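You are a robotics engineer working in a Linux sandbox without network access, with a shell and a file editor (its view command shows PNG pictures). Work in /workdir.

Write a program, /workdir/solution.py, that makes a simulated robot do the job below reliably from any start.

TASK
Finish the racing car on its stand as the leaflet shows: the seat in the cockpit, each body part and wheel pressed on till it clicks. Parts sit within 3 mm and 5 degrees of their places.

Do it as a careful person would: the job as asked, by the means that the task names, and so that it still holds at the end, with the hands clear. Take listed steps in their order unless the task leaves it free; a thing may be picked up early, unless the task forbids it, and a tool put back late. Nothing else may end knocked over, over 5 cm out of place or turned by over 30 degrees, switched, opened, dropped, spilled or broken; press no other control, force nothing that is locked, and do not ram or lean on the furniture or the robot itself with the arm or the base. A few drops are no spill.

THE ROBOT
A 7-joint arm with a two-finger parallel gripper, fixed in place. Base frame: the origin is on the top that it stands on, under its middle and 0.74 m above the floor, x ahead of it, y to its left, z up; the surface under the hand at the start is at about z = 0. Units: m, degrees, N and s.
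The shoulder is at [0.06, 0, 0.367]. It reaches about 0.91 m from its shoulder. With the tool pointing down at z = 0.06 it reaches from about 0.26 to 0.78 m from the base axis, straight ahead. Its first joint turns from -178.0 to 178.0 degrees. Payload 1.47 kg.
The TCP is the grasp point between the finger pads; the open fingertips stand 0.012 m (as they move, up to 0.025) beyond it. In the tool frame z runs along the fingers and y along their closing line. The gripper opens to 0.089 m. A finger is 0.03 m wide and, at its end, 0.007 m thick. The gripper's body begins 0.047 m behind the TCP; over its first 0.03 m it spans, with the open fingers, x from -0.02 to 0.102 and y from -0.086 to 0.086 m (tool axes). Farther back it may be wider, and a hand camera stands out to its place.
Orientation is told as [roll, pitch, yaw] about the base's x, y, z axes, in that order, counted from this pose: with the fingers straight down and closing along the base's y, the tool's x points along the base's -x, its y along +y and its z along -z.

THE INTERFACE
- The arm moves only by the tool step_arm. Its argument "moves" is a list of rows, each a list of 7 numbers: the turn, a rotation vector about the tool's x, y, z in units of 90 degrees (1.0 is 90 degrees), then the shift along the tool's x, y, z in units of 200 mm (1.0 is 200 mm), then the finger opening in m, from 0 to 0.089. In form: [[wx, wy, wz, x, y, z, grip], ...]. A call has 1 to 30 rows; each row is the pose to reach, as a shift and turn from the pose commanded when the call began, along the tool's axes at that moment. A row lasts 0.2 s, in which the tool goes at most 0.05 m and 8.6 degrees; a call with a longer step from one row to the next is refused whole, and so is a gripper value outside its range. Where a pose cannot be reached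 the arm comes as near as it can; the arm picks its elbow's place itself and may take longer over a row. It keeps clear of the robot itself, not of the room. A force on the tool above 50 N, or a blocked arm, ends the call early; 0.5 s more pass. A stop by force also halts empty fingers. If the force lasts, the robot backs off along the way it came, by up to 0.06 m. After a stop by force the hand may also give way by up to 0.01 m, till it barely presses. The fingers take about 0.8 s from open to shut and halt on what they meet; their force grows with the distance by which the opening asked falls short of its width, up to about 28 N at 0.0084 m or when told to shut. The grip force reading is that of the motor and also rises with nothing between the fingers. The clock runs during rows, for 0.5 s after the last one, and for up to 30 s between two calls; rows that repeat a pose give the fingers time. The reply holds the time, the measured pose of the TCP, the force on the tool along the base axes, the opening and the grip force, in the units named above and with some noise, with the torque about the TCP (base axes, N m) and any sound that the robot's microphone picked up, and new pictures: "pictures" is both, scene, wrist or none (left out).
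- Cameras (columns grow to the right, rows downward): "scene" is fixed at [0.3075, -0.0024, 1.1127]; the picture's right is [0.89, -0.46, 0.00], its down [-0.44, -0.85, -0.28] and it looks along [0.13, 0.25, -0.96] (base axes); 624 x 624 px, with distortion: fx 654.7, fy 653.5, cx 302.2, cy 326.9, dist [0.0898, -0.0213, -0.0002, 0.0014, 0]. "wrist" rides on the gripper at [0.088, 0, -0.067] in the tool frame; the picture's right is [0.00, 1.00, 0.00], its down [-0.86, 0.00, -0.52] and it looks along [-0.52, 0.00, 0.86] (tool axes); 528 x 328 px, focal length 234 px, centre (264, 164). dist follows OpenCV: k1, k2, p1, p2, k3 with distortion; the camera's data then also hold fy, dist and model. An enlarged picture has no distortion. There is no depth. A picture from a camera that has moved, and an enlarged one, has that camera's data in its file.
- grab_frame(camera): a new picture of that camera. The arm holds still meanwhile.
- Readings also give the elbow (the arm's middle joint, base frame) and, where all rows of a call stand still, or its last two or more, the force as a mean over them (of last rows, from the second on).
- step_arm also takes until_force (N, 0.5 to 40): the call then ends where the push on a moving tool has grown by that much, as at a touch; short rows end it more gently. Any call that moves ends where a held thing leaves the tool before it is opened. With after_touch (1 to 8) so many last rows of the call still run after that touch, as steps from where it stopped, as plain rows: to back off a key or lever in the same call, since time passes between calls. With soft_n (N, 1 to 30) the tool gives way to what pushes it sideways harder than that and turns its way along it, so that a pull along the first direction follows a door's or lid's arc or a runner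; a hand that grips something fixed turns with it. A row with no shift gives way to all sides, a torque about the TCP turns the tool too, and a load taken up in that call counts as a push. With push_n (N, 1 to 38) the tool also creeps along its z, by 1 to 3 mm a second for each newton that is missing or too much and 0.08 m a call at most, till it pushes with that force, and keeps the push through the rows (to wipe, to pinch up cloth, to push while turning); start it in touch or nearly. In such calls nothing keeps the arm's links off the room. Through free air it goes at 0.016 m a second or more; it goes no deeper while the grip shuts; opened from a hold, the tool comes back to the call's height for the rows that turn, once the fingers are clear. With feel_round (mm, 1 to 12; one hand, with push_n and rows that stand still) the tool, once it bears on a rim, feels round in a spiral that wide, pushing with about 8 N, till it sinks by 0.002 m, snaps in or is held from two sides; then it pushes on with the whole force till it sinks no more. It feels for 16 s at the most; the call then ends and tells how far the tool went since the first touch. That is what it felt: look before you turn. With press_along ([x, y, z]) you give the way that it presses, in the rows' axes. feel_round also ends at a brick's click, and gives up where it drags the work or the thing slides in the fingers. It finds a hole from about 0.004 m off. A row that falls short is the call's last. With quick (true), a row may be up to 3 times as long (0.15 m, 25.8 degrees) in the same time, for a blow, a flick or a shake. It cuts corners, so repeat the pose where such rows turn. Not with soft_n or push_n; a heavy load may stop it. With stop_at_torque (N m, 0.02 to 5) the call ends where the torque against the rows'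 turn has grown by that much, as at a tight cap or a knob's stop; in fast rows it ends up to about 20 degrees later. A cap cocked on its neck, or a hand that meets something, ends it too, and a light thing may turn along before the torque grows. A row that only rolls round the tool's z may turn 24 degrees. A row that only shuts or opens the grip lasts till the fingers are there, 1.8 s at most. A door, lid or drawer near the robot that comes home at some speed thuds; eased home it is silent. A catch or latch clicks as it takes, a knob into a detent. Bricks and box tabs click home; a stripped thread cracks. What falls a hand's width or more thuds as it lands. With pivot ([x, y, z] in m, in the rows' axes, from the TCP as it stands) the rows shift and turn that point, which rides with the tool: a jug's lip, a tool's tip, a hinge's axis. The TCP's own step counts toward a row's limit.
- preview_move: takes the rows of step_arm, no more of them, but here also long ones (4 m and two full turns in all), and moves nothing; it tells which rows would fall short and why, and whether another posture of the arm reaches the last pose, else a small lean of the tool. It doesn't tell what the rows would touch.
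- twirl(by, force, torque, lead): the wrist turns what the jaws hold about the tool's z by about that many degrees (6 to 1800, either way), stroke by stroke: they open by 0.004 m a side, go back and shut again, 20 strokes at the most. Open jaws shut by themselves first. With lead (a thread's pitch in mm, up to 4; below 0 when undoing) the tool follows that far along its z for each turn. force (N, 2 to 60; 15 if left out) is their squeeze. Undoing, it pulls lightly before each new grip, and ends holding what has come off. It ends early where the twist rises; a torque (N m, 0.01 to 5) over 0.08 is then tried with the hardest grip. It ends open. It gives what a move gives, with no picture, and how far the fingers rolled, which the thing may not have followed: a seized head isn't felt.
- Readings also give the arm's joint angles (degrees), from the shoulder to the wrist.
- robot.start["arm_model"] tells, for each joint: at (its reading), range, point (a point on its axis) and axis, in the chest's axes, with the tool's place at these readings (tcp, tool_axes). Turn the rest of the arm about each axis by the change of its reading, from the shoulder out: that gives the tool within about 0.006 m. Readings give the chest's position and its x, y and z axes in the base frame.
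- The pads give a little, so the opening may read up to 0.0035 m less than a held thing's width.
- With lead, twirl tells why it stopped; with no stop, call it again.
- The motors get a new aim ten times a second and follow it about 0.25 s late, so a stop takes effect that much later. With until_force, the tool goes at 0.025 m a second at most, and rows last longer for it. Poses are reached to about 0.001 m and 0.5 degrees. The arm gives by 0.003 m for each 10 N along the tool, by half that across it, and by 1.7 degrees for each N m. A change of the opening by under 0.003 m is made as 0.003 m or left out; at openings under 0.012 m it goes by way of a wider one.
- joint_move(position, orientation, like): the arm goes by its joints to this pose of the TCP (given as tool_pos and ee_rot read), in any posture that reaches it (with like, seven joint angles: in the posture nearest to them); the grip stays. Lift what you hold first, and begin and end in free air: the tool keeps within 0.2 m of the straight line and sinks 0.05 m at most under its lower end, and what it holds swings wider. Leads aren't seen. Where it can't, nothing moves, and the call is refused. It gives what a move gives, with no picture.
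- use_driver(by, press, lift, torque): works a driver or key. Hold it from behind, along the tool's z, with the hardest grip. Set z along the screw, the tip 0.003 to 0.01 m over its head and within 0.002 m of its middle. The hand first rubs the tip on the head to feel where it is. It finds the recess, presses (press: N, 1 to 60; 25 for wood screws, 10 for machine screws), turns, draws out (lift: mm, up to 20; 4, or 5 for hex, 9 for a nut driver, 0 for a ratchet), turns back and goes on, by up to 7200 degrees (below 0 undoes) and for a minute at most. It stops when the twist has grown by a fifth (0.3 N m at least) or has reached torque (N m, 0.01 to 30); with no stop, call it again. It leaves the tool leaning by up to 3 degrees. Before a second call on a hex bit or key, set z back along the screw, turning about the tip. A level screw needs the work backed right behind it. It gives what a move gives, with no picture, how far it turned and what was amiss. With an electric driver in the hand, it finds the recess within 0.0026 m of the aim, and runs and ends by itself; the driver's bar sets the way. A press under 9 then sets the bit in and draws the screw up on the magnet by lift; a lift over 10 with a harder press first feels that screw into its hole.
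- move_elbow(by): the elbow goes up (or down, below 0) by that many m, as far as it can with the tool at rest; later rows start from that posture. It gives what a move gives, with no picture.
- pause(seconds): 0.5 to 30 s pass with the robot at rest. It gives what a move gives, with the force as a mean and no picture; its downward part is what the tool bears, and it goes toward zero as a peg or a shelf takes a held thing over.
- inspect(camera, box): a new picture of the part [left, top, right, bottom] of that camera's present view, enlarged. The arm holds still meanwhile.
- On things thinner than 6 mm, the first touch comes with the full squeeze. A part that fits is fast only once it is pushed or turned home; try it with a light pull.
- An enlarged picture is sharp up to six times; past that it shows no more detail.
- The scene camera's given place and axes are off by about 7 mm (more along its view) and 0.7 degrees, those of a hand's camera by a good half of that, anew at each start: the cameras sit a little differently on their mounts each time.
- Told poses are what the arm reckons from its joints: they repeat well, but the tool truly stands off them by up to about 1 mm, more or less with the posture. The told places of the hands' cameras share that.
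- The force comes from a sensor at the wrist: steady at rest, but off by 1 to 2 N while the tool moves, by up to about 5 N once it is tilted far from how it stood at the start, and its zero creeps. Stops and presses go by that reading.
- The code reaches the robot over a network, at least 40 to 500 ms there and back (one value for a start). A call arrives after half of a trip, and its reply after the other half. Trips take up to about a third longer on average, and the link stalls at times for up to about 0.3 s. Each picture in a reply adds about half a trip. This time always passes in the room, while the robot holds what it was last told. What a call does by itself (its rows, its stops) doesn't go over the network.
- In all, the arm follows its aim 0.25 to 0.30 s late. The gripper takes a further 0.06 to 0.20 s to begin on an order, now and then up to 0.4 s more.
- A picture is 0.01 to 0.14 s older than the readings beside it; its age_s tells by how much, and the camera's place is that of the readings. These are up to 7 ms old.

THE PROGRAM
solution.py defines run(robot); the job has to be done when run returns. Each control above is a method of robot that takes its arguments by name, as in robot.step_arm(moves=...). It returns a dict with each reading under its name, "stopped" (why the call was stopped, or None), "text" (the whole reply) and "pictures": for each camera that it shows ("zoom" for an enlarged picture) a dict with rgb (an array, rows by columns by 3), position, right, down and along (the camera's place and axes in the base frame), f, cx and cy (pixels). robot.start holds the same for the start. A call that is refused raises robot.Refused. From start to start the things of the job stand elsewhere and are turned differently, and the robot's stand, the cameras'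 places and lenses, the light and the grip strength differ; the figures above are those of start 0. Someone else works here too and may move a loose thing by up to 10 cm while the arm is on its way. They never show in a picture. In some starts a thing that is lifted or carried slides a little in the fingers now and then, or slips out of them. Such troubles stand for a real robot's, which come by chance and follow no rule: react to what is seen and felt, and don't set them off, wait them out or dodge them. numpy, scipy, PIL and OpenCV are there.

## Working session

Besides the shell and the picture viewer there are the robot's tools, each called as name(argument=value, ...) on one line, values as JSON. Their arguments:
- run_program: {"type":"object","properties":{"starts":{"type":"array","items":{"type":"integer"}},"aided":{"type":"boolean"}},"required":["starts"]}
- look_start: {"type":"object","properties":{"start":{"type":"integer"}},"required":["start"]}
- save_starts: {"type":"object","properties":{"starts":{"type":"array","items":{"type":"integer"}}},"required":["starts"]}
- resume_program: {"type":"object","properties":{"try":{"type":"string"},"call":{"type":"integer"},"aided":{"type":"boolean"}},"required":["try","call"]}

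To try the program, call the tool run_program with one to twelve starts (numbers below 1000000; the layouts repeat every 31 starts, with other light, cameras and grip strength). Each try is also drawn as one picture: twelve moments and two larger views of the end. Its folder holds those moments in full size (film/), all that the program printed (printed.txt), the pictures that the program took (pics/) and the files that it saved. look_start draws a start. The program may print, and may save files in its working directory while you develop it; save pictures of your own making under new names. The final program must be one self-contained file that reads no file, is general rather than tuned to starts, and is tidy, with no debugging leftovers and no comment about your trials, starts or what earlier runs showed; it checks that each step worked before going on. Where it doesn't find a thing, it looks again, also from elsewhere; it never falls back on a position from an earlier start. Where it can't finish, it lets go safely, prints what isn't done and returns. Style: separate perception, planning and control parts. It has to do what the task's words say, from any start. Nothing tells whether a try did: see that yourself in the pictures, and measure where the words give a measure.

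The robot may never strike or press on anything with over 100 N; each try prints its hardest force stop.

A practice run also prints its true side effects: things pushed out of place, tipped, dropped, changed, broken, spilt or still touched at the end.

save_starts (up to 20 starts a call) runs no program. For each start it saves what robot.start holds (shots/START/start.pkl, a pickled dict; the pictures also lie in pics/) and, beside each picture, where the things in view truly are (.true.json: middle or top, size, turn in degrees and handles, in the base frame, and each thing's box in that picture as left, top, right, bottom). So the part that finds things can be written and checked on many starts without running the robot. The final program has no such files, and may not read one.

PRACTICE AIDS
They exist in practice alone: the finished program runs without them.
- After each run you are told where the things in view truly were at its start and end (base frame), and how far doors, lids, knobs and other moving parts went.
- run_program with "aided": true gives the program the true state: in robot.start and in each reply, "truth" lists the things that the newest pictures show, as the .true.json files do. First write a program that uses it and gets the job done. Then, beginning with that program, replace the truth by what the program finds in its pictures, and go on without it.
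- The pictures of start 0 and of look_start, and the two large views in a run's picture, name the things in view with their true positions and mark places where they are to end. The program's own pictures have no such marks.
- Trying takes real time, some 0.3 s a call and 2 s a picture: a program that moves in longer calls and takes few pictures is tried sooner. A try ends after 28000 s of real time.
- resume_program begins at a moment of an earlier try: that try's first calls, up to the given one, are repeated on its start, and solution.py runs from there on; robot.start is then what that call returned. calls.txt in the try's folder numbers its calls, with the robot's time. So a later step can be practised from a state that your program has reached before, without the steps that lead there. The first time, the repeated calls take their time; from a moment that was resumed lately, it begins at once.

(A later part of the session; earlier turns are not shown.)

```bash
cd /workdir; cat src/70_job.py
```

```text
# ======================================================================
# Control: the job
# ======================================================================

ATTEMPTS = 12
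WIDE_VIEW = 0.07
GRAZE, LIGHT_TOUCH, TOUCH, TUG, PRESS_FORCES = 2.2, 3.5, 6.0, 15.0, (26.0, 32.0, 38.0)
# The part in the tool's axes, its width between the fingers, and how often it may still be tried on with this grip.
Held = namedtuple("Held", "load width tries")


class Builder:
    def __init__(self, robot):
        self.arm = Arm(robot)
        self.eyes = Lookout(robot, self.arm)
        self.planner = Planner(robot.start)
        self.held = self.last_spot = None
        self.misses = 0

    # ---- getting about

    def way_to(self, spot):
        arm, eyes = self.arm, self.eyes
        things = eyes.obstacles() + ([eyes.car] if eyes.car else [])
        poses = route(arm.polar(), spot, arm.opening, self.held and self.held.load, things)
        if poses is None:
            raise NoWay("there is no way there")
        return poses

    def travel(self, goal):
        """Takes the hand over everything to a pose in free air, mending the arm's posture where that is amiss."""
        arm = self.arm
        if self.planner.joints.solve(goal) is None:
            raise NoWay("that is out of reach")
        for mend in (self.straighten_elbow, self.reset_posture, None):
            poses = self.way_to(to_polar(goal))
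            if arm.can_follow(poses) and not (mend and arm.wrist_flipped()):
                break
            if mend is None:
                raise NoWay("the arm can't go that way")
            mend()
        if not arm.follow(poses):
            raise Trouble("the arm was stopped on its way")
        self.straighten_elbow()

    def has_drifted(self):
        """Whether the joints stand far from the posture that the planner counts on."""
        angles = self.planner.joints.solve(self.arm.aim)
        return self.arm.wrist_flipped() or (angles is not None and np.abs(angles - self.arm.joints).max() > 20)

    def straighten_elbow(self):
        if self.has_drifted():
            self.arm.raise_elbow()

    def reset_posture(self):
        """Lifts the hand high and there swings the joints back to the usual posture."""
        arm, (azimuth, _, _, twist, _, _) = self.arm, self.arm.polar()
        if self.has_drifted():
            arm.follow(self.way_to(np.array([azimuth, 0.4, 0.35, twist, 0, 0])))
            usual = from_polar(azimuth, 0.4, 0.35, np.clip(twist % 360, 90, 270))
            if arm.tool[2, 3] > 0.3:
                arm.swing(usual, self.planner.joints.solve(usual))

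    def lookout_pose(self, azimuth):
        return from_polar(np.clip(azimuth, -150, 150), 0.44, LOOKOUT_HEIGHT, 180, 0, -27)

    def looking_at(self, point, distance, twist):
        """An upright tool pose from which the camera has the point in the upper middle of its picture."""
        tool = pose(from_polar(bearing(point), 0, 0, twist)[:3, :3])
        return shift(point - carry(tool @ self.eyes.camera, [0, -0.1 * distance, distance])) @ tool

    # ---- getting to know the bench

    def find_car(self):
        eyes, ahead = self.eyes, bearing(self.arm.tool[:3, 3])
        eyes.car = find_chassis(eyes.first)
        if eyes.car:
            ahead = bearing(eyes.car.middle)
        first = self.lookout_pose(ahead)
        self.arm.swing(first, self.planner.joints.solve(first))
        for offset in (0, 35, -35, -70, 70, 105, -105):
            self.travel(self.lookout_pose(ahead + offset))
            eyes.car = find_chassis(eyes.look())
            if eyes.car:
                return
        raise Trouble("the chassis is nowhere to be seen")

    def get_bearings(self):
        """Finds the car and the leaflet, and calibrates the camera on the chassis."""
        self.find_car()
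        eyes, views = self.eyes, []
        for offset in (0, 25, -25, 45):
            self.travel(self.lookout_pose(bearing(eyes.car.middle) + offset))
            views.append(eyes.look())
            if offset == 0:
                whole = eyes.view_of(eyes.car)
            eyes.leaflet = find_leaflet(views, eyes.car)
            if eyes.leaflet and offset:
                break
        if eyes.leaflet is None:
            raise Trouble("the leaflet is nowhere to be seen")
        close, middle = [whole], carry(eyes.car.pose, [0, -0.02, 0.04])
        for twist in (100, 260, 140, 220):
            self.travel(self.looking_at(middle, 0.25, twist))
            close.append(eyes.look())
            if len(close) > 2 and eyes.calibrate(close):
                break
        else:
            raise Trouble("the chassis doesn't show clearly enough")
        for view in views:
            view.camera = view.told @ eyes.mount
        eyes.leaflet = find_leaflet(views, eyes.car) or eyes.leaflet

    def viewpoints(self, point):
        """Three tool poses from which a spot on the table is seen from different sides."""
        tools = [self.lookout_pose(bearing(point))]
        for twist in (110, 250):
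            spot = to_polar(self.looking_at(point * [1, 1, 0], 0.4, twist))
            tools.append(from_polar(spot[0], np.clip(spot[1], 0.3, 0.6), *spot[2:]))
        return tools

    def search(self):
        """Looks over the table, from one spot after another, till no part is missing."""
        eyes, near = self.eyes, self.last_spot
        tools = [] if near is None else list(np.roll(self.viewpoints(near), -self.misses, axis=0))
        tools += [self.lookout_pose(bearing(eyes.car.middle) + offset) for offset in (0, 35, -35, 65, -65)]
        for across, along in itertools.product((0, -0.25, 0.25), (-0.15, 0.02)):
            tools += self.viewpoints(carry(eyes.car.pose, [across, along, 0]))[1:]
        for tool in tools:
            if not eyes.missing():
                return
            with contextlib.suppress(Trouble):
                self.travel(tool)
                self.arm.set_grip(FULL_OPENING)
                eyes.take_stock(eyes.look(), near)
        eyes.may_be_tipped.update(eyes.missing())

    # ---- taking a part

    def part_for(self, where):
        """The loose part for a place; of two wheels, the one on that side of the car."""
        parts = [body for body in self.eyes.loose if body.name == where.part]
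        outward = (self.eyes.car.pose @ where.pose)[:3, 0]
        return max(parts, key=lambda body: body.middle @ outward, default=None)

    def plan_pick(self, part, present=None):
        eyes = self.eyes
        pick = self.planner.pick(part, eyes.place_of(part), eyes.car, eyes.obstacles(but=part), present)
        if pick is None:
            eyes.loose.remove(part)
            self.planner.failed.clear()
            self.last_spot, self.misses = part.middle, self.misses + 1
            self.draw_out(part)
            raise Trouble("no grip is to be had")
        return pick

    def draw_out(self, part):
        """Sets the shut fingertips on a part that lies hemmed in, and draws it over the table into the open."""
        arm, eyes = self.arm, self.eyes
        for tool, draw in itertools.islice(self.planner.drags(part, [eyes.car] + eyes.obstacles()), 5):
            with contextlib.suppress(NoWay):
                self.travel(shift(0, 0, 0.1) @ tool)
                break
        else:
            return
        eyes.may_be_tipped.add(part.name)
        arm.set_grip(0.0)
        before = tool @ shift(0, 0, -0.06)
        if arm.go(before, 0.05, until_force=TOUCH) and arm.go(shift(0, 0, 6 * MM) @ tool, 0.025, until_force=TOUCH):
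            if arm.push(-EZ, GRAZE, 0.012):
                arm.wipe(draw, TOUCH)
        arm.go(arm.aim @ shift(0, 0, -0.06), 0.05)

    def approach(self, part):
        """Brings the open hand over a part and looks again, till a grip is planned from right above it."""
        arm, eyes = self.arm, self.eyes
        pick = self.plan_pick(part)
        for _ in range(5):
            above = pick.grip.tool @ shift(0, 0, -APPROACH)
            roomy = room([above], WIDE_VIEW, None, [eyes.car] + eyes.obstacles(), 0.012) >= 0.012
            try:
                arm.set_grip(max(pick.opening, WIDE_VIEW * roomy))
                self.travel(above)
            except Trouble:
                self.planner.failed.add(pick.grip.key)
                raise
            self.last_spot = part.middle
            seen = eyes.refine(part)
            eyes.take_stock(eyes.look(), self.last_spot, but=seen)
            part = seen or self.part_for(eyes.place_of(part))
            if part is None:
                self.planner.tried.update(pick.grip.kinds)
                raise Trouble("it has been moved")
            former, pick = pick, self.plan_pick(part, pick.grip.tool)
            if agree(arm.aim, pick.grip.tool @ shift(0, 0, -APPROACH), 0.015, 15):
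                if arm.can_follow(line(arm.aim, pick.grip.tool)):
                    return part, pick
                self.planner.failed.add(pick.grip.key)
                pick = self.plan_pick(part)
            elif former.grip.key != pick.grip.key:
                self.planner.failed.add(former.grip.key)
        raise Trouble("there is no good approach")

    def close_on(self, part, pick):
        """Goes down round a part, shuts the fingers and looks how it sits in them."""
        arm, eyes, grip = self.arm, self.eyes, pick.grip
        above = grip.tool @ shift(0, 0, -APPROACH)
        self.planner.tried.update(grip.kinds)
        arm.grip = pick.opening
        arm.follow(line(arm.aim, above) + [above] * 2 + line(above, grip.tool @ shift(0, 0, -0.04), 0.02))
        seen = eyes.refine(part)
        if seen is None or seen.off(part) > 5.5 * MM:
            arm.go(above)
            raise Trouble("it has been moved")
        arm.go_by((seen.middle - part.middle) * [0.7, 0.7, 0] + 0.02 * grip.tool[:3, 2], 0.05, until_force=TOUCH)
        aslant = 0.0 if grip.firm else min(0.4 * apart(np.eye(4), grip.swivel)[1], 5) * MM
        if arm.go(arm.aim @ shift(0, 0, 0.02), 0.025, until_force=TOUCH) and arm.squeeze(grip.width, aslant):
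            eyes.loose.remove(seen)
            gripped = seen.at(grip.swivel @ seen.pose)
            load = in_hand(gripped, arm.tool)
            self.held = Held(eyes.load_taken(load) or load, grip.width, 2 * grip.firm)
            return
        self.planner.failed.add(grip.key)
        eyes.may_be_tipped.add(part.name)
        arm.set_grip(max(pick.opening, arm.opening + RELEASE))
        arm.go(above)
        raise Trouble("the fingers missed it")

    def take(self, where):
        """Picks up the part for a place, or else the one that is in its way, and lifts it clear."""
        arm, eyes = self.arm, self.eyes
        if where.part in eyes.missing():
            self.search()
        part = self.part_for(where)
        if part is None:
            self.misses += 2
            raise Trouble("it is nowhere to be seen")
        part, pick = self.approach(self.planner.first_to_take(part, where, eyes.car, eyes.obstacles(but=part)))
        self.close_on(part, pick)
        if pick.draw.any():
            arm.go_by(pick.draw * EZ, 0.02)
            if not arm.go_by(pick.draw * [1, 1, 0], 0.025, until_force=TOUCH):
                self.back_out(part, pick)
        rise = self.planner.clear_rise(arm.aim, self.held.load, arm.opening, [eyes.car] + eyes.obstacles())
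        lifted = shift(rise * EZ) @ arm.aim
        if not any(arm.go(lifted, 0.025, until_force=TOUCH) for _ in range(2)):
            self.back_out(part, pick)

    def back_out(self, part, pick):
        """Returns a part that has caught on something to where it lay, for another grip."""
        arm, tool = self.arm, pick.grip.tool
        arm.go(shift(0, 0, tool[2, 3] + MM - arm.aim[2, 3]) @ arm.aim, 0.02, until_force=TOUCH)
        arm.go(tool, 0.02, until_force=TOUCH)
        self.let_go(-APPROACH * tool[:3, 2])
        self.planner.failed.add(pick.grip.key)
        self.eyes.loose.append(part)
        raise Trouble("it doesn't come up freely")

    def check_load(self):
        """Looks how the part sits in the fingers now, and returns that view."""
        arm, eyes, load = self.arm, self.eyes, self.held.load
        view = eyes.view_of(load.at(arm.tool @ load.pose))
        seen = eyes.load_in(view, load)
        self.held = self.held._replace(load=seen or load)
        if seen is None or not agree(seen.pose, load.pose, 5 * MM, 4):
            self.held = self.held._replace(tries=0)
            raise Trouble("it has shifted in the fingers")
        return view

    # ---- putting a part down

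    def let_go(self, *retreats):
        self.arm.set_grip(self.held.width + RELEASE)
        self.held, self.last_spot = None, self.arm.tool[:3, 3]
        for retreat in retreats:
            self.arm.go_by(retreat, 0.04)

    def lower(self):
        """Lowers the held part till it touches, and leaves it there; returns the tool's pose at the touch."""
        arm = self.arm
        for _ in range(10):
            if arm.push(-EZ, LIGHT_TOUCH):
                break
        touch = arm.aim
        arm.go_by(MM * EZ, 0.02)
        self.let_go(retreat_from(touch))
        return touch

    def set_down(self):
        """Puts the held part on the table, as nearly upright as the hand allows, where it can be gripped anew."""
        arm, eyes, (load, width, _) = self.arm, self.eyes, self.held
        where = eyes.place_of(load)
        for stance in self.planner.spare_spots(load, width, where, eyes.car, eyes.obstacles(), arm.tool[:3, 3]):
            with contextlib.suppress(NoWay):
                self.travel(shift(0, 0, 0.015) @ stance.tool)
                break
        else:
            raise Trouble("there is no room to put it down")
        if not agree(self.lower(), stance.tool, 4 * MM, 5) or stance.fall:
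            eyes.may_be_tipped.add(load.name)
        else:
            eyes.loose.append(stance.rest)

    # ---- mounting a part

    def holding_at(self, where, car, offset):
        return car @ shift(offset) @ where.pose @ inverse(self.held.load.pose)

    def line_up(self, where):
        """Brings the held part before its place; returns the car's pose as seen from there."""
        arm, eyes = self.arm, self.eyes
        self.travel(self.holding_at(where, eyes.car.pose, where.arrival))
        self.check_load()
        load, width, _ = self.held
        if self.planner.mounting_cost(load, width, where, eyes.car, eyes.obstacles()) >= DETOUR:
            raise Trouble("it has turned in the fingers")
        if not arm.go(self.holding_at(where, eyes.car.pose, where.hover), 0.025, until_force=TOUCH):
            arm.go_by(-0.02 * inward_at(where, eyes.car.pose))
            raise Trouble("something is in the way")
        view = self.check_load()
        return eyes.car_seen_in(view, load.at(arm.tool @ self.held.load.pose)).pose

    def slip_on(self, where, car):
        """Slides the held part into its place as far as a light push takes it, feeling for the way if need be."""
        arm, inward, clicks = self.arm, inward_at(where, car), self.arm.clicks
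        entry, home = self.holding_at(where, car, where.entry), self.holding_at(where, car, np.zeros(3))
        before, well_on = shift(-4 * MM * inward) @ entry, min(0.36 * np.linalg.norm(where.entry), 5 * MM)
        arm.follow(line(arm.aim, before, 2 * MM) + line(before, entry, 2 * MM))
        for width in (0, 2, 4):
            if width:
                arm.feel(inward, width)
            arm.push(inward, TOUCH)
            if arm.clicks > clicks or (home - arm.tool)[:3, 3] @ inward < well_on:
                return
        arm.go_by(-0.02 * inward, 0.02)
        raise Trouble("it doesn't go on")

    def seat_in(self, where, car):
        """Dips a front corner of the seat into the cockpit, feels for the walls, rights the seat and lowers it."""
        arm, (across, along, up) = self.arm, car[:3, :3].T
        corner = squared(self.held.load).pose @ shift(SEAT_CORNER)
        home = car @ where.pose @ shift(SEAT_CORNER)

        def holding(spot, tip):
            return pose(home[:3, :3] @ rotation(tip * SEAT_TIP), spot) @ inverse(corner)

        arm.go(holding(home[:3, 3] + where.entry[2] * up + 3.5 * MM * (along - across), 1.0), 0.02)
        arm.push(-up, GRAZE, 0.01)
        dipped = (arm.tool @ corner)[:3, 3] @ up
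        arm.go_by(MM * up)
        if all(arm.push(way, GRAZE, 0.01) for way in (across, -along) * 2):
            spot, play = (arm.tool @ corner)[:3, 3], 0.4 * MM * (along - across)
            arm.follow([holding(spot + (1 - tip) * play, tip) for tip in np.linspace(1, 0, 9)], until_force=TOUCH)
            for force in (LIGHT_TOUCH, TOUCH):
                arm.push(-up, force, 0.02)
                if dipped - (arm.tool @ corner)[:3, 3] @ up > SEAT_SINKS:
                    return
        arm.go_by(0.025 * up, 0.02)
        raise Trouble("it doesn't go in")

    def press(self, inward, clicks):
        """Presses harder and harder till there have been more clicks than these; tells whether there have."""
        for force in PRESS_FORCES:
            if self.arm.clicks == clicks:
                self.arm.push(inward, force)
        return self.arm.clicks > clicks

    def press_bare(self, where, home, inward, clicks):
        """Presses with the fingertips on a part that is in its place but has not clicked; tells whether it does."""
        arm, before = self.arm, shift(-0.04 * inward) @ home
        arm.set_grip(PRESSING_GAPS.get(where.part, 0.0))
        arm.follow(line(arm.aim, shift(0, 0, 0.05) @ before) + line(shift(0, 0, 0.05) @ before, before, 0.01))
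        if not arm.push(inward, TOUCH):
            arm.push(inward, TOUCH)
        clicked = self.press(inward, clicks)
        arm.go_by(-0.015 * inward, 0.05)
        arm.go(shift(0, 0, 0.07) @ home)
        arm.set_grip(FULL_OPENING)
        return clicked

    def mount(self, where):
        """Puts the held part in its place, presses it on, lets go and looks whether it is there."""
        arm, eyes = self.arm, self.eyes
        self.held = self.held._replace(tries=self.held.tries - 1)
        car, clicks = self.line_up(where), arm.clicks
        needs_click = where.part != "seat"
        (self.slip_on if needs_click else self.seat_in)(where, car)
        inward, home = inward_at(where, car), self.holding_at(where, car, np.zeros(3))
        clicked = needs_click and self.press(inward, clicks)
        if not clicked and is_wheel(self.held.load) and arm.go_by(-0.02 * inward, 0.02, until_force=TUG):
            raise Trouble("it doesn't click, and comes off again")
        self.let_go(car[:3, :3] @ where.aside / 2 + 3 * MM * EZ, 0.067 * EZ)
        arm.set_grip(FULL_OPENING)
        body, in_place = eyes.part_on_car(where)
        if needs_click and not clicked and body is not None:
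            clicked = self.press_bare(where, home, inward, clicks)
            body, in_place = eyes.part_on_car(where)
        if clicked or (in_place and not needs_click):
            eyes.note_mounted(where)
            return
        eyes.may_be_tipped.add(where.part)
        eyes.loose += [body] if body is not None else []
        raise Trouble("it isn't home")

    # ---- the whole job

    def note_if_dropped(self):
        """Tries the grip, and gives the held part up as fallen if the fingers find nothing."""
        arm = self.arm
        with contextlib.suppress(Trouble):
            arm.squeeze(self.held.width)
        if arm.opening < arm.grip + 4 * MM:
            self.eyes.may_be_tipped.add(self.held.load.name)
            self.held, self.last_spot = None, arm.tool[:3, 3]

    def finish(self, where):
        """Does one step of the leaflet; tells whether it is done."""
        eyes, self.misses = self.eyes, 0
        self.planner.tried.clear()
        for _ in range(ATTEMPTS):
            if self.misses > 4:
                break
            try:
                if self.held is None:
                    self.take(where)
                load, width, tries = self.held
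                if (load.name == where.part and tries > 0
                        and self.planner.mounting_cost(load, width, where, eyes.car, eyes.obstacles()) < DETOUR):
                    self.mount(where)
                    return True
                self.set_down()
            except Trouble as trouble:
                print(f"{where.title}: {trouble}")
                if self.held is not None:
                    self.note_if_dropped()
        return False

    def stand_clear(self):
        """Puts down what the hand still holds, and lifts the hand away from everything."""
        arm = self.arm
        for free_hand in (self.set_down, self.lower):
            if self.held is not None:
                with contextlib.suppress(Trouble):
                    free_hand()
        azimuth, radius, height, twist, _, _ = arm.polar()
        with contextlib.suppress(Trouble):
            self.travel(from_polar(azimuth, np.clip(radius, 0.32, 0.42), max(height, 0.28), np.clip(twist, 30, 330)))


def run(robot):
    builder = Builder(robot)
    try:
        builder.get_bearings()
        builder.search()
        builder.eyes.note_cradles()
        for where in STEPS:
            if not builder.finish(where):
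                break
    except Exception as trouble:
        print(f"Stopped: {trouble}")
    builder.stand_clear()
    left = [where.title for where in builder.eyes.to_do]
    print("Not done: " + ", ".join(left) if left else "Done: the car is finished")
```

```bash
cd /workdir; grep -n "inspect\|grab_frame" runs/083_start12402/calls.txt | cut -c1-150 | awk 'NR<=16'; echo ...; head -3 runs/083_start12402/calls.txt | cut -c1-250; ls runs/083_start12402/pics | grep png | head -40 | tr '\n' ' '; cat dev/hooks.py; cat dev/lib.py | head -80; cat dev/mont.py
```

```text
2:2 5.2 s grab_frame
5:5 9.3 s grab_frame
8:8 14.2 s grab_frame
9:9 14.3 s inspect
13:13 18.5 s grab_frame
17:17 23.9 s grab_frame
20:20 28.8 s grab_frame
25:25 35.9 s grab_frame
26:26 36.0 s inspect
27:27 37.3 s inspect
28:28 38.1 s inspect
29:29 39.0 s inspect
30:30 39.8 s inspect
31:31 41.2 s inspect
35:35 44.8 s grab_frame
36:36 45.1 s inspect
...
1 5.2 s joint_move
2 5.2 s grab_frame
3 7.3 s preview_move
000_scene.png 000_wrist.png 003_wrist.png 006_wrist.png 010_wrist.png 011_zoom.png 016_wrist.png 021_wrist.png 024_wrist.png 031_wrist.png 032_zoom.png 033_zoom.png 034_zoom.png 035_zoom.png 036_zoom.png 038_zoom.png 042_wrist.png 044_zoom.png 045_zoom.png 046_zoom.png 052_wrist.png 053_zoom.png 054_zoom.png 055_zoom.png 056_zoom.png 057_zoom.png 058_zoom.png 059_zoom.png 060_zoom.png 061_zoom.png 066_wrist.png 067_zoom.png 068_zoom.png 069_zoom.png 070_zoom.png 071_zoom.png 072_zoom.png 078_wrist.png 079_zoom.png 080_zoom.png 

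# ---- development hooks
np.set_printoptions(precision=2,suppress=True,linewidth=200)
_B=[]; _N=[0]; _LOG=open('log.txt','w') if __name__!='lib' else None
def log(*a):
    print(*a,file=_LOG,flush=True)
def six(T): return np.r_[T[:3,3]*1000,np.degrees(rotation_vector(T))].round(2)
def _overlay(view,bodies,others,tag):
    im=view.rgb.astype(np.uint8).copy()
    for b in bodies:
        o=Outline(view,b.solids,inverse(view.camera)@b.pose,[(c.solids,inverse(view.camera)@c.pose) for c in list(bodies)+list(others)+[view.fingers] if c is not b],6)
        for p in o.pixels: cv2.circle(im,tuple(int(v*16) for v in p-0.5),12,(255,0,255),-1,8,4)
    _N[0]+=1; cv2.putText(im,f'{_N[0]} {tag}',(4,14),0,0.45,(0,0,255)); cv2.imwrite(f'o{_N[0]:03d}.jpg',im[...,::-1]); return _N[0]
import pickle
_DUMP=open('fits.pkl','wb')
def _plain(b): return (b.name,[(s.stuff,s.points.astype(np.float32),s.plain) for s in b.solids] if b.name not in SHAPES else None,b.pose)
def _dump(who,view,bodies,others,*rest):
    pickle.dump((who,_N[0]+1,cv2.imencode('.jpg',view.rgb.astype(np.uint8),[cv2.IMWRITE_JPEG_QUALITY,98,cv2.IMWRITE_JPEG_SAMPLING_FACTOR,cv2.IMWRITE_JPEG_SAMPLING_FACTOR_444])[1].tobytes(),view.f,view.centre,view.told,view.camera,[_plain(b) for b in bodies if b],[_plain(b) for b in list(others)+[view.fingers]],rest),_DUMP); _DUMP.flush()
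_fit=fit
def fit(body,views,others,spreads,reaches,frame=np.eye(4)):
    import sys
    b,s=_fit(body,views,others,spreads,reaches,frame); who=sys._getframe(1).f_code.co_name
    if who=='<genexpr>': return b,s
    if who=='fit_load':
        who='load_in'
        if spreads is SLID: return b,s
    if who in('refine','load_in','part_on_car'): _dump(who,views[0],[body,b],others,spreads,reaches,frame)
    if who not in('recognise','find_chassis'):
        h=pose(frame[:3,:3],body.middle); n=_overlay(views[0],[b],others,f'{who} {body.name} {s:.2f}') if who!='car_seen_in' else 0
        log(f'   fit#{n} {who} {body.name} sup {s:.2f} moved',six(inverse(h)@b.pose@inverse(body.pose)@h))
    return b,s
_rec=recognise
def recognise(views,spot,width,resting,known):
    view=views[0]; b,sp=_rec(views,spot,width,resting,known); _dump('recognise',view,[b],known,spot,width,[_plain(r) for r in resting]); n=_overlay(view,[b] if b else [],known,f'recognise {b and b.name}')
    log(f'   rec#{n}',spot.round(3).tolist(),b and (b.name,b.pose[:3,3].round(4).tolist(),round(heading(b.pose),1),round(float(b.pose[2,2]),2),round(float(sp),2))); return b,sp
def _wrap(cls,name,after):
    f=getattr(cls,name)
    def g(self,*a,**k):
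        try: r=f(self,*a,**k)
        except Trouble as t: log('  !',name,t); raise
        after(self,r,*a,**k); return r
    setattr(cls,name,g)
class _Count:
    def __init__(s,r): s._r=r; s.n=0; s.start=r.start; s.Refused=r.Refused; s.t=0
    def __getattr__(s,k):
        f=getattr(s._r,k)
        def g(**a):
            s.n+=1
            try: r=f(**a)
            except s.Refused as e: log('   refused',k,e); raise
            s.t=r.get('t',s.t); txt=s.txt=r['text']
            if k=='preview_move' and 'fall short' in txt: log('   preview',txt[:200])
            if r.get('stopped') or any(w in txt for w in('heard',)) or a.get('until_force',0)>8 or 'push_n' in a:
                log(f'   call {s.n} {k}',{q:v for q,v in a.items() if q!='moves'},(r.get('stopped') or '').replace('the force on the tool changed by as much as was asked','FORCE').split('; the commanded')[0],'|',' / '.join(l for l in txt.split('\n') if not l.startswith(('joint','elbow','chest','ee_rot','t:','tool_pos','stopped','moment','finger'))))
            return r
        return g
_wrap(Lookout,'calibrate',lambda s,r,v: log('calibrate',r,six(s.mount),six(s.car.pose)))
_wrap(Planner,'pick',lambda s,r,part,*a,**k: k.get('direct') is not None or log('  pick',part.name,r and (r.grip.key[4:],round(r.opening,4),r.draw.round(3).tolist(),r.grip.firm)))
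_wrap(Builder,'travel',lambda s,r,g: log(f'  travel -> {to_polar(g)} j {s.arm.joints.round().tolist()} call {_B[0].n}'))
_wrap(Builder,'finish',lambda s,r,w: log(f'== {w.title} {r} call {_B[0].n} t {_B[0].t}'))
_wrap(Lookout,'part_on_car',lambda s,r,w: log('  on car',r[1],r[0] and six(inverse(s.car.pose@w.pose)@r[0].pose)))
_wrap(Lookout,'refine',lambda s,r,p: log('  refine',p.name,r and six(r.pose)))
_wrap(Builder,'get_bearings',lambda s,r: log('leaflet centre',six(s.eyes.leaflet.pose@shift(0,0.0965,0))))
_wrap(Lookout,'load_in',lambda s,r,v,l: r is l or log('  slid',r and six(r.pose@inverse(l.pose)),r and _overlay(v,[r.at(v.tool@r.pose)],s.known(),'slid')))
_wrap(Arm,'raise_elbow',lambda s,r: log('  elbow',s.joints.round().tolist(),six(inverse(s.aim)@s.tool),_B[0].txt.split('\n')[0][:100]))
_wrap(Arm,'push',lambda s,r,d,f,*a: log('  push',f,r,(s.tool[:3,3]*1000).round(1)))
_wrap(Arm,'feel',lambda s,r,d,f: log('  feel',f,(s.tool[:3,3]*1000).round(1)))
_wrap(Arm,'swing',lambda s,r,g,a: log('  swing',r,s.joints.round().tolist()))
_wrap(Builder,'set_down',lambda s,r: log('  set down'))
_wrap(Builder,'search',lambda s,r: log('  searched; missing',s.eyes.missing()))
_wrap(Lookout,'is_gone',lambda s,r,b,v: r and log('  forgot',b.name,_overlay(v,[b],[],'forgot')))
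_fr=facing_right
def facing_right(wheel,view):
    r=_fr(wheel,view); eye = carry(inverse(wheel.pose), view.camera[:3, 3])
    hub = wheel.solids[-1].points * [np.sign(eye[0]), 1, 1]
    pixels = view.project(carry(wheel.pose, [hub * [1, k, k] for k in np.linspace(0.3, 0.9, 7)]))
    _, redness, blueness = np.moveaxis(view.sample(view.tints, pixels), -1, 0)
    log(f'   facing eye {eye[0]/np.linalg.norm(eye):.2f} gold {(redness - blueness > 0.2).mean():.2f} flipped',r is not wheel); return r

_wrap(Arm,'follow',lambda s,r,poses,**k: r or s.stopped or log('  ~ follow short',six(inverse(poses[-1])@s.tool),_B[0].txt.replace('\n',' / ')))
_print=print
def print(*a,**k):
    if 'file' not in k: _print('>>',*a,file=_LOG,flush=True)
    if 'file' in k or ':' in str(a[0]): _print(*a,**k)
_run=run
def run(robot):
    _B.append(_Count(robot)); _run(_B[0])
_wrap(Arm,'wipe',lambda s,r,o,f: log('  wipe',(o*1000).round(1),f,six(s.tool)))
import glob,pickle,sys,os,time,json,numpy as np,cv2
np.set_printoptions(precision=3,suppress=True,linewidth=200)
for f in sorted(glob.glob('/workdir/src/*.py')):
    exec(compile(open(f).read(),f,'exec'))
from mont import mont
NAMES={'racing seat':'seat','right side pod':'right pod','left side pod':'left pod','engine cowl':'cowl','front aerofoil':'aerofoil','nose cone':'nose','tail spoiler':'spoiler','yellow-ringed slick tyre':'front wheel','red-ringed slick tyre':'rear wheel'}
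def overlay(view,bodies,scale=1,others=()):
    im=cv2.resize(view.rgb.astype(np.uint8),None,fx=scale,fy=scale,interpolation=cv2.INTER_CUBIC)
    for b in bodies:
        if b.name in('hand','stand'):
            for ring,_ in silhouettes(view,b): cv2.polylines(im,[(ring*scale).clip(-3000,3000).astype(np.int32)],True,(0,255,0),1)
            continue
        o=Outline(view,b.solids,inverse(view.camera)@b.pose,[(c.solids,inverse(view.camera)@c.pose) for c in list(bodies)+list(others) if c is not b],4)
        for p in o.pixels: cv2.circle(im,tuple(int(v*16) for v in p*scale*1.0-0.5),12,(255,0,255),-1,8,4)
    return im
def load_pic(f):
    d=json.load(open(f[:-4]+'.json')); d['rgb']=cv2.imread(f)[...,::-1].copy(); return d
import sys,pickle,numpy as np,cv2
def load(f):
    if f.endswith('.pkl'): return pickle.load(open(f,'rb'))['rgb']
    return cv2.imread(f)[...,::-1]
def mont(ims,cols,out,scale=1):
    h=max(i.shape[0] for i in ims); w=max(i.shape[1] for i in ims)
    rows=(len(ims)+cols-1)//cols
    W=np.zeros((rows*h,cols*w,3),np.uint8)
    for k,i in enumerate(ims):
        if i.ndim==2: i=np.dstack([i]*3)
        W[(k//cols)*h:(k//cols)*h+i.shape[0],(k%cols)*w:(k%cols)*w+i.shape[1]]=i
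    if scale!=1: W=cv2.resize(W,None,fx=scale,fy=scale,interpolation=cv2.INTER_AREA if scale<1 else cv2.INTER_CUBIC)
    cv2.imwrite(out,W[...,::-1])
if __name__=='__main__':
    mont([load(f) for f in sys.argv[4:]],int(sys.argv[2]),sys.argv[1],float(sys.argv[3]))
```

```bash
cd /workdir; cat src/30_edges.py; cat src/20_shapes.py
```

```text
# ======================================================================
# Perception: colours, outlines and fitting a shape to pictures
# ======================================================================

TINTS = {
    "wood": (0.00, 0.00, 0.00),
    "white": (0.15, -0.12, 0.19),
    "teal": (-0.25, -0.85, 0.20),
    "yellow": (-0.25, 0.15, -0.80),
    "red": (-1.10, 0.74, 0.00),
    "dark": (-1.00, -0.10, 0.19),
    "brown": (-0.86, 0.05, 0.08),
    "steel": (-0.12, -0.08, 0.14),
    "gold": (-0.70, 0.25, -0.45),
}
TINT_SPREAD = np.array([0.45, 0.10, 0.10])
# Upright teal faces mirror the wood and keep only so small a part of their tint.
TEAL_GAIN = 3.0
STUFFS = list(TINTS)
TINT_TABLE = np.array([TINTS[stuff] for stuff in STUFFS])


def tints_of(rgb):
    """Brightness, redness and blueness on a log scale, counted from those of the table's wood."""
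    red, green, blue = np.moveaxis(np.log(cv2.GaussianBlur(rgb, (0, 0), 0.7) + 15.0), -1, 0)
    colours = np.stack([green, red - green, blue - green], -1)
    wooden = (red - blue > 0.31) & (red - blue < 0.8) & (green > 4.6)
    wood = np.median(colours[wooden], 0) if wooden.mean() > 0.03 else (5.2, 0.15, -0.28)
    return (colours - wood).astype(np.float32)


def told_pose(picture):
    left, _, right = np.linalg.svd(np.column_stack([picture["right"], picture["down"], picture["along"]]))
    return pose(left @ right, picture["position"])


class View:
    """A picture from the hand's camera, with the fingers that stand before it.

    The camera is told to sit at a pose on the tool; the mount is its true pose in that told pose."""

    def __init__(self, picture, on_tool, mount, opening):
        self.rgb = picture["rgb"].astype(np.float32)
        self.f, self.centre = picture["f"], np.array([picture["cx"], picture["cy"]])
        self.size = np.array(self.rgb.shape[1::-1])
        self.told = told_pose(picture)
        self.camera, self.tool = self.told @ mount, self.told @ inverse(on_tool)
        self.fingers = fingers(self.tool, opening)
        self.tints = tints_of(self.rgb)

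    def pixels(self, seen):
        """Where points in the camera's axes fall in the picture."""
        return seen[..., :2] / np.maximum(seen[..., 2:], 1e-3) * self.f + self.centre

    def project(self, points):
        return self.pixels(carry(inverse(self.camera), points))

    def grain(self, point):
        """The width of a pixel at a point."""
        return max(carry(inverse(self.camera), point)[2], 0.02) / self.f

    def rays(self, pixels):
        """Directions through pixels, in the camera's axes, with a depth of one."""
        return np.c_[(pixels - self.centre) / self.f, np.ones(len(pixels))]

    def onto_level(self, pixels, height):
        rays = self.rays(pixels) @ self.camera[:3, :3].T
        runs = (height - self.camera[2, 3]) / np.minimum(rays[:, 2:], -1e-3)
        return self.camera[:3, 3] + rays * runs

    def overlooks(self, point):
        """Whether a point is seen from well above, rather than across the things before it."""
        return unit(self.camera[:3, 3] - point)[2] > 0.55

    def holds(self, pixels, margin=0):
        return ((pixels > margin) & (pixels < self.size - margin)).all(-1)

    def sample(self, layer, pixels):
        grid = (pixels - 0.5).astype(np.float32)
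        return cv2.remap(layer, grid[..., 0], grid[..., 1], cv2.INTER_LINEAR, borderMode=cv2.BORDER_REPLICATE)


def first_hits(rays, bodies):
    """Depth, stuff and body number of what each camera ray meets first; bodies are (solids, pose in the camera)."""
    depth, stuff, owner = np.full(len(rays), np.inf), np.zeros(len(rays), int), np.full(len(rays), -1)
    units = rays / np.linalg.norm(rays, axis=1, keepdims=True)
    for number, (solids, seen) in enumerate(bodies):
        eye, local = inverse(seen)[:3, 3], rays @ seen[:3, :3]
        middles = carry(seen, [solid.middle for solid in solids])
        misses = (middles ** 2).sum(1)[:, None] - (middles @ units.T).clip(0) ** 2
        for solid, miss in zip(solids, misses):
            near = np.flatnonzero(miss < solid.radius ** 2)
            if len(near):
                runs = solid.hit(eye, local[near])
                first = runs < depth[near]
                chosen = near[first]
                depth[chosen], stuff[chosen], owner[chosen] = runs[first], STUFFS.index(solid.stuff), number
    return depth, stuff, owner


class Outline:
    """Points on the visible borders between a shape's stuffs and what lies beside them."""

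    def __init__(self, view, solids, seen, others, spacing):
        points, normals, stuffs = [np.zeros((0, 3))], [np.zeros((0, 2))], []
        for solid in solids:
            ahead = carry(seen, solid.points)
            if solid.plain or ahead[:, 2].min() < 0.01:
                continue
            flat = view.pixels(ahead)
            ring = cv2.convexHull(flat.astype(np.float32), returnPoints=False).ravel()
            follow = np.roll(ring, -1)
            sides = flat[follow] - flat[ring]
            lengths = np.linalg.norm(sides, axis=1) + 1e-9
            ends = np.cumsum(lengths)
            stops = np.arange(spacing / 2, ends[-1], spacing)
            side = np.searchsorted(ends, stops)
            share = 1 - (ends[side] - stops) / lengths[side]
            first, second = solid.points[ring[side]], solid.points[follow[side]]
            points.append(first + share[:, None] * (second - first))
            normals.append(sides[side, ::-1] * [1, -1] / lengths[side, None])
            stuffs += [STUFFS.index(solid.stuff)] * len(side)
        self.points, self.normals = np.concatenate(points), np.concatenate(normals)
        self.inner = self.outer = np.array(stuffs, int)
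        self.pixels = view.pixels(carry(seen, self.points))
        self.keep(view.holds(self.pixels, 3))
        rays = view.rays(np.r_[self.pixels - self.normals, self.pixels + 2 * self.normals])
        depth, stuff, owner = (part.reshape(2, -1) for part in first_hits(rays, [(solids, seen)] + others))
        own_depth = carry(seen, self.points)[:, 2]
        self.outer = stuff[1]
        self.keep((owner[0] == 0) & (stuff[0] == self.inner) & (stuff[1] != self.inner)
                  & (depth[1] > own_depth - 3 * MM - 4 * own_depth / view.f))

    def keep(self, chosen):
        for name in ("points", "normals", "pixels", "inner", "outer"):
            setattr(self, name, getattr(self, name)[chosen])

    def match(self, view, reach):
        """Looks across the outline for the change of stuff; sets each point's offset (px) and strength."""
        self.offsets = self.strengths = np.zeros(len(self.points))
        if not len(self.points):
            return self
        reach = int(math.ceil(reach))
        span = int(np.clip(reach // 3, 3, 8))
        steps = np.arange(-reach - span, reach + span) + 0.5
        lines = self.pixels[:, None] + self.normals[:, None] * steps[:, None]
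        along = self.normals[:, None, ::-1] * [1, -1]
        tints, rgb = (sum(view.sample(layer, lines + k * along) for k in (-1.2, 0, 1.2)) / 3
                      for layer in (view.tints, view.rgb))
        change = TINT_TABLE[self.inner] - TINT_TABLE[self.outer]
        weights = change / TINT_SPREAD ** 2
        weights /= (weights * change).sum(1, keepdims=True)
        weights[self.inner == STUFFS.index("teal")] *= TEAL_GAIN
        inside = ((tints - TINT_TABLE[self.outer][:, None]) * weights[:, None]).sum(2).clip(-0.3, 1.2)
        sums = np.c_[np.zeros(len(inside)), np.cumsum(inside, 1)]
        at = np.arange(span, span + 2 * reach + 1)
        falls = sum((2 * sums[:, at] - sums[:, at - k] - sums[:, at + k]) / k for k in (2, span)) / 2
        best = (falls * (1 - 0.4 * np.linspace(-1, 1, len(at)) ** 2)).argmax(1)
        rows = np.arange(len(best))
        window = rgb[rows[:, None], at[best][:, None] + np.arange(-3, 3)]
        slopes = (np.diff(window, axis=1) * (window[:, -1:] - window[:, :1])).sum(2).clip(1e-6) ** 2
        self.offsets = best - reach + slopes @ np.arange(-2, 3) / slopes.sum(1)
        self.strengths = (falls[rows, best] / 0.6).clip(0, 1) * view.holds(lines[rows, at[best]], 3)
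        return self


def adjust(solids, views, place, others, spreads, reaches):
    """Finds the numbers for which place(numbers, view) lays the shape on its edges in every view.

    The spreads tell how far each number may be from zero, the reaches how far (m) each round looks for
    edges. Also returns the share of the outline that lies on an edge, and how uncertain each number is."""
    numbers, probes = np.zeros(len(spreads)), np.eye(len(spreads)) * 1e-6
    prior = np.diag(1 / np.square(spreads))
    for reach in reaches:
        slopes, misses, weights, slack = [], [], [], []
        for view in views:
            seen = place(numbers, view)
            grain = max(seen[2, 3], 0.02) / view.f
            spacing = np.clip(max(1.5 * MM, reach / 2) / grain, 2.5, 14)
            outline = Outline(view, solids, seen, others(numbers, view), spacing).match(view, max(2.5, reach / grain))
            moved = np.array([view.pixels(carry(place(numbers + probe, view), outline.points)) for probe in probes])
            slopes.append(((moved - outline.pixels) * outline.normals).sum(2).T * grain / 1e-6)
            misses.append(outline.offsets * grain)
            weights.append(outline.strengths ** 2)
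            slack.append(np.full(len(outline.points), max(0.3 * MM, 0.5 * grain, reach / 5)))
        slopes, misses, weights, slack = map(np.concatenate, (slopes, misses, weights, slack))
        step = np.zeros(len(spreads))
        for softness in (4, 3, 2, 1, 1, 1):
            trust = weights / (1 + ((misses - slopes @ step) / (softness * slack)) ** 2) / (2 * slack) ** 2
            firmness = slopes.T @ (slopes * trust[:, None]) + prior
            step = np.linalg.solve(firmness, slopes.T @ (trust * misses) - prior @ numbers)
        numbers = numbers + step
    on_edge = (weights > 0.12) & (np.abs(misses - slopes @ step) < 2 * slack)
    return numbers, on_edge.sum() / max(len(on_edge), 15), np.sqrt(np.diag(np.linalg.inv(firmness)))


def fit(body, views, others, spreads, reaches, frame=np.eye(4)):
    """Moves a body onto its edges. The six spreads hold for shifts and turns along the frame's axes."""
    hinge = pose(frame[:3, :3], body.middle)

    def placed(numbers):
        return hinge @ nudge(numbers) @ inverse(hinge) @ body.pose

    near = {view: [(other.solids, inverse(view.camera) @ other.pose) for other in [view.fingers, *others]]
            for view in views}
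    numbers, support, _ = adjust(body.solids, views, lambda numbers, view: inverse(view.camera) @ placed(numbers),
                                 lambda _, view: near[view], spreads, reaches)
    return body.at(placed(numbers)), support


# ======================================================================
# The kit, in mm. The car's nose points along -y; parts stand on z = 0
# ======================================================================

def span(half, middle=0.0):
    return middle - half, middle + half


def stud(x, y, z):
    return (corners(span(3, x), span(7, y), (z, z + 4.9)) + corners(span(1.5, x), span(5.5, y), (z + 6.4,)))


def axle(y, collar):
    """Collar, stub and wishbones on both sides; the collar's outer face stands at x = collar."""
    wishbones = corners((10,), span(19, y), (33, 48)) + corners((collar - 5,), span(3, y), span(3, AXLE_HEIGHT))
    return (both_sides("dark", lathe(y, AXLE_HEIGHT, [(collar - 4.75, 5.9), (collar, 5.9)]))
            + both_sides("steel", lathe(y, AXLE_HEIGHT, [(collar, 2.9), (collar + 12.3, 2.9)], 8), plain=True)
            + both_sides("dark", wishbones, plain=True))


def tyre(ring, half):
    return ([Solid("dark", lathe(0, 0, [(-half, 18.4), (2 - half, 20.9), (half - 2, 20.9), (half, 18.4)], 32))]
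            + both_sides(ring, lathe(0, 0, [(half - 0.1, 18.05), (half + 0.05, 18.05)], 24))
            + both_sides("dark", lathe(0, 0, [(half - 0.1, 15.25), (half + 0.1, 15.25)], 24))
            + [Solid("gold", lathe(0, 0, [(half, HUB_RADIUS), (half + 0.15, HUB_RADIUS)], 16), plain=True)])


def symmetric_loft(stations, squareness):
    return loft([(y, -half, half, height) for y, half, height in stations], squareness)


AXLE_HEIGHT, HUB_RADIUS = 49.6, 12.5
FRONT_AXLE, REAR_AXLE = -82.7, 93.3
FLOOR_PLAN = [(16, -50.6), (41.9, -20.7), (41.9, 57.2), (16, 69.1)]
CHASSIS = [
    Solid("dark", corners(span(7.9), (-144.6, -100), (29.0, 32.7), 0.4)),
    Solid("dark", corners(span(11.85), (-102.5, -38.8), (31.0, 49.5), 1.1)),
    Solid("dark", corners(span(14.8), (5.4, 113.0), (30.7, 49.3), 1.1)),
    Solid("dark", corners(span(9.9), (110, 139.15), (33.5, 49.3), 1.1)),
    Solid("dark", [(side * x, y, z) for x, y in FLOOR_PLAN for side in (-1, 1) for z in (30.7, 33.25)]),
    Solid("brown", corners(span(33.9), (-73.7, 76.0), (0, 9.1), 0.4)),
    Solid("teal", corners(span(15), (-38.8, -32.15), (33.25, 55.5), 0.9)),
    Solid("teal", corners(span(15), (0.55, 5.4), (33.25, 55.5), 0.9)),
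    Solid("teal", corners(span(14), (-37, 4), (33.25, 36.0)), plain=True),
    *both_sides("teal", corners((10.4, 15), (-38.8, 5.4), (33.25, 55.5), 0.9)),
    *[Solid("white", stud(*at)) for at in [(0, -130.8, 32.7), (0, -72.75, 49.5), (0, 41.3, 49.3), (0, 125.25, 49.3),
                                           (28.55, 17.3, 33.25), (-28.55, 17.3, 33.25)]],
    *axle(FRONT_AXLE, 39.9),
    *axle(REAR_AXLE, 35.9),
]
SEAT = [
    Solid("yellow", corners(span(9.9), span(15.85), (0, 8.85), 0.9)),
    Solid("yellow", prism(span(9), [(0.15, 8.5), (15.85, 8.5), (15.9, 34.8), (15, 35.7), (9.7, 35.7), (8.8, 34.8)])
          + prism(span(9.9), [(1.05, 8.5), (14.95, 8.5), (15, 34.8), (9.7, 34.8)])),
]
POD = loft([(y, -12.8, outer, height) for y, outer, height in [
    (-28.4, 10.9, 20.1), (-25.4, 12.15, 22.5), (-19.3, 12.6, 23.05), (-8.1, 12.65, 22.6), (2, 12.6, 21.75),
    (10.15, 10.7, 19.3), (18.3, 7.5, 15.9), (28.4, -0.1, 9.45)]], 4.7)
NOSE = symmetric_loft([(-50.3, 4.3, 4.5), (-44.3, 6.1, 6.9), (-34.2, 7.85, 9.8), (-20.1, 9.5, 12.85), (0, 11.1, 15.7),
                       (25.2, 12.5, 17.4), (50.3, 13.6, 17.85)], 4.9)
COWL = symmetric_loft([(-50.45, 13.15, 32.9), (-46.4, 14.15, 35.2), (-38.4, 14.7, 35.2), (-26.2, 14.65, 33.0),
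                       (-12.1, 14.55, 29.4), (5, 12.9, 23.05), (28.3, 9.85, 14.3), (50.45, 6.05, 6.9)], 4.2)
AEROFOIL = [
    Solid("white", corners(span(8), (-9.6, 12.3), (0, 13), 0.7)),
    *both_sides("white", prism((8, 49.9), [(-13.3, 0.65), (-13.3, 1.65), (3.35, 3.6), (3.35, 2.1)])),
    *both_sides("teal", prism((13.1, 49.9), [(3.4, 4.65), (3.4, 3.45), (12.8, 9.3), (12.8, 10.5)])),
    *both_sides("white", prism((49.9, 52.3), [(-14.45, 0), (14, 0), (14.2, 14.8), (-2.2, 13.2), (-14.45, 6.1)])),
]
SPOILER = [
    *both_sides("teal", prism((26.1, 28.25), [(-7, 0), (9.5, 0), (13.55, 19), (13.6, 40.7), (-13.1, 38.7),
                                              (-13.1, 20.2)])),
    Solid("white", prism(span(26.1), [(-11.15, 28.85), (-11.15, 28.5), (1.45, 31.65), (1.45, 32.0)])),
    Solid("white", prism(span(26.1), [(1.9, 33.15), (1.9, 32.8), (12.55, 38.75), (12.55, 39.1)])),
    Solid("dark", corners(span(7.9), (-12.05, 9.5), (0, 9.9), 0.6)),
    Solid("dark", corners(span(26.1), (-6.7, 8.2), (9.1, 9.8))),
]
SHAPES = {
    "seat": SEAT, "right pod": [Solid("teal", POD)], "left pod": [Solid("teal", mirrored(POD))],
    "cowl": [Solid("white", COWL)], "aerofoil": AEROFOIL, "nose": [Solid("teal", NOSE)], "spoiler": SPOILER,
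    "front wheel": tyre("yellow", 10.5), "rear wheel": tyre("red", 13.5),
}
CRADLE = [Solid("wood", corners(span(18), span(15), (0, 1.5))),
          Solid("wood", corners(span(18), (11, 15), (0, 5))), Solid("wood", corners(span(18), (-15, -11), (0, 5)))]
LEAFLET = [Solid("white", prism(span(212.5), [(-3, 0), (139, 268), (148, 268), (160, 0)]), plain=True)]
ROBOT_STAND = Body("stand", [Solid("dark", corners((-235, 145), (-135, 225), (65, 100)), plain=True),
                             Solid("white", corners(span(75, 60), span(75), (100, 450)), plain=True)])
FULL_OPENING = 0.089
FINGER_ENDS = [0, 1, 3, 4]


def is_wheel(body):
    return body.name.endswith("wheel")


def tipped(body):
    """Degrees by which a part is off standing upright; a wheel stands on its tread."""
    if is_wheel(body):
        return math.degrees(math.asin(min(1.0, abs(body.pose[2, 0]))))
    return math.degrees(math.acos(np.clip(body.pose[2, 2], -1.0, 1.0)))


def is_upright(body):
    return tipped(body) < 10


def lies_flat(body):
    """Whether a part rests on the table alone, rather than being propped up on something."""
    slack = 3 if is_upright(body) else 9
    slant = min(hinge_between(body.pose[2, :3], rest.pose[2, :3])[1] for rest in resting(body.name))
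    return body.low[2] < 3.5 * MM and min(slant, tipped(body)) < slack


def spun_towards(wheel, direction):
    """A wheel turned on its axle so that its z axis comes nearest to the direction."""
    local = wheel.pose[:3, :3].T @ direction
    return wheel.at(wheel.pose @ turn(EX, math.degrees(math.atan2(-local[1], local[2]))))


def on_table(body):
    """The body moved so that it touches the table, with its middle over the origin."""
    return body.at(shift(*-body.middle[:2], -body.low[2]) @ body.pose)


@functools.cache
def balanced_points(name):
    """A part's outermost points, counted from its centre of mass."""
    points = np.concatenate([solid.points for solid in SHAPES[name]])
    wedges = np.concatenate([solid.points[ConvexHull(solid.points).simplices] for solid in SHAPES[name]])
    tips = np.concatenate([[solid.points.mean(0)] * len(ConvexHull(solid.points).simplices) for solid in SHAPES[name]])
    volumes = np.abs(np.linalg.det(wedges - tips[:, None]))
    return points[ConvexHull(points).vertices] - volumes @ (wedges.sum(1) + tips) / 4 / volumes.sum()


@functools.cache
def resting(name):
    """The ways in which a part can lie on the table, the upright one first."""
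    part, points = Body(name, SHAPES[name]), balanced_points(name)
    downs = [-EZ]
    faces = ConvexHull(points).equations
    for down in (EX, -EX) if is_wheel(part) else faces[np.argsort(-faces[:, 3]), :3]:
        ring = [down + 0.14 * np.cross(down, way) for way in itertools.product((-0.7, 0, 0.7), repeat=3)]
        heights = (points @ np.transpose(ring / np.linalg.norm(ring, axis=1, keepdims=True))).max(0)
        if (points @ down).max() < min(heights.min() + 1e-6, 45 * MM) and (np.array(downs) @ down).max() < 0.9:
            downs.append(down)
    return [on_table(part.at(turn_onto(down, -EZ))) for down in downs]


@functools.cache
def propped(name):
    """Rough guesses at how a part may lie when it has fallen on something: leaning on it, or on top of it."""
    leaning = [on_table(rest.at(turn(axis, angle) @ rest.pose)) for rest in resting(name)
               for axis in (EX, EY) for angle in (-30, 30)]
    return leaning + [rest.at(shift(0, 0, 0.04) @ rest.pose) for rest in resting(name) + leaning]


@functools.cache
def tumbles(name):
    """Directions in a part's axes that may point down as it is let go, such that it is sure how it comes to rest.

    Also gives for each the number of that way of lying, how far (mm) the part's middle falls for it, and the degrees
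    by which it may be off without falling another way."""
    points, rests = balanced_points(name), np.array([-rest.pose[2, :3] for rest in resting(name)])
    levels, angles = np.linspace(-1, 1, 1500), np.arange(1500) * math.pi * (3 - math.sqrt(5))
    downs = starts = np.c_[np.sqrt(1 - levels ** 2)[:, None] * np.c_[np.cos(angles), np.sin(angles)], levels]
    for stride in np.linspace(0.05, 0.005, 120):
        touching = points[(downs @ points.T).argmax(1)]
        downs = unit(downs - stride * unit(touching - downs * (touching * downs).sum(1, keepdims=True)))
    ends = np.where((downs @ rests.T).max(1) > 0.97, (downs @ rests.T).argmax(1), -1)
    starts, ends = np.r_[rests, starts], np.r_[np.arange(len(rests)), ends]
    heights = (starts @ points.T).max(1) / MM
    falls = heights - heights[ends]
    margins = np.degrees(np.arccos(np.where(ends[:, None] == ends, -1, starts @ starts.T).max(1)))
    sure = (ends >= 0) & ((margins > 14) | (falls == 0))
    return starts[sure], ends[sure], falls[sure], margins[sure]


def fingertip(opening):
    """How far the fingertips stand beyond the TCP; the fingers swing on links."""
    return math.sqrt(0.055 ** 2 - (opening / 2 - 0.009) ** 2) - 0.030


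@functools.cache
def hand_solids(millimetres):
    inner, tip = millimetres / 2, fingertip(millimetres * MM) / MM
    finger = [corners(span(16), (inner, inner + 7), (tip - 52, tip)),
              corners(span(9), (inner, inner + 7), (tip - 5,))
              + corners(span(9), (inner, inner + 14), (tip - 52, tip - 13)),
              corners(span(19), (max(inner - 6, 0), inner + 22), (tip - 40,))
              + corners(span(19), (0, inner + 42), (-80, min(tip - 52, -47)))]
    rest = [corners(span(38), span(52), (-140, -70)), corners((72, 105), span(17), (-90, -54)),
            corners((30, 90), span(17), (-135, -85)), corners((-63, -38), span(25), (-125, -78)),
            corners(span(48), span(48), (-290, -140), 14)]
    return [Solid("dark", points, plain=True)
            for points in finger + [[(x, -y, z) for x, y, z in points] for points in finger] + rest]


def hand(tool, opening):
    """The gripper with its camera and wrist, in the tool's axes."""
    return Body("hand", hand_solids(round(opening / MM)), tool)


def fingers(tool, opening):
    """The part of the hand that its camera sees."""
    return Body("hand", hand_solids(round(opening / MM))[:6], tool)
```

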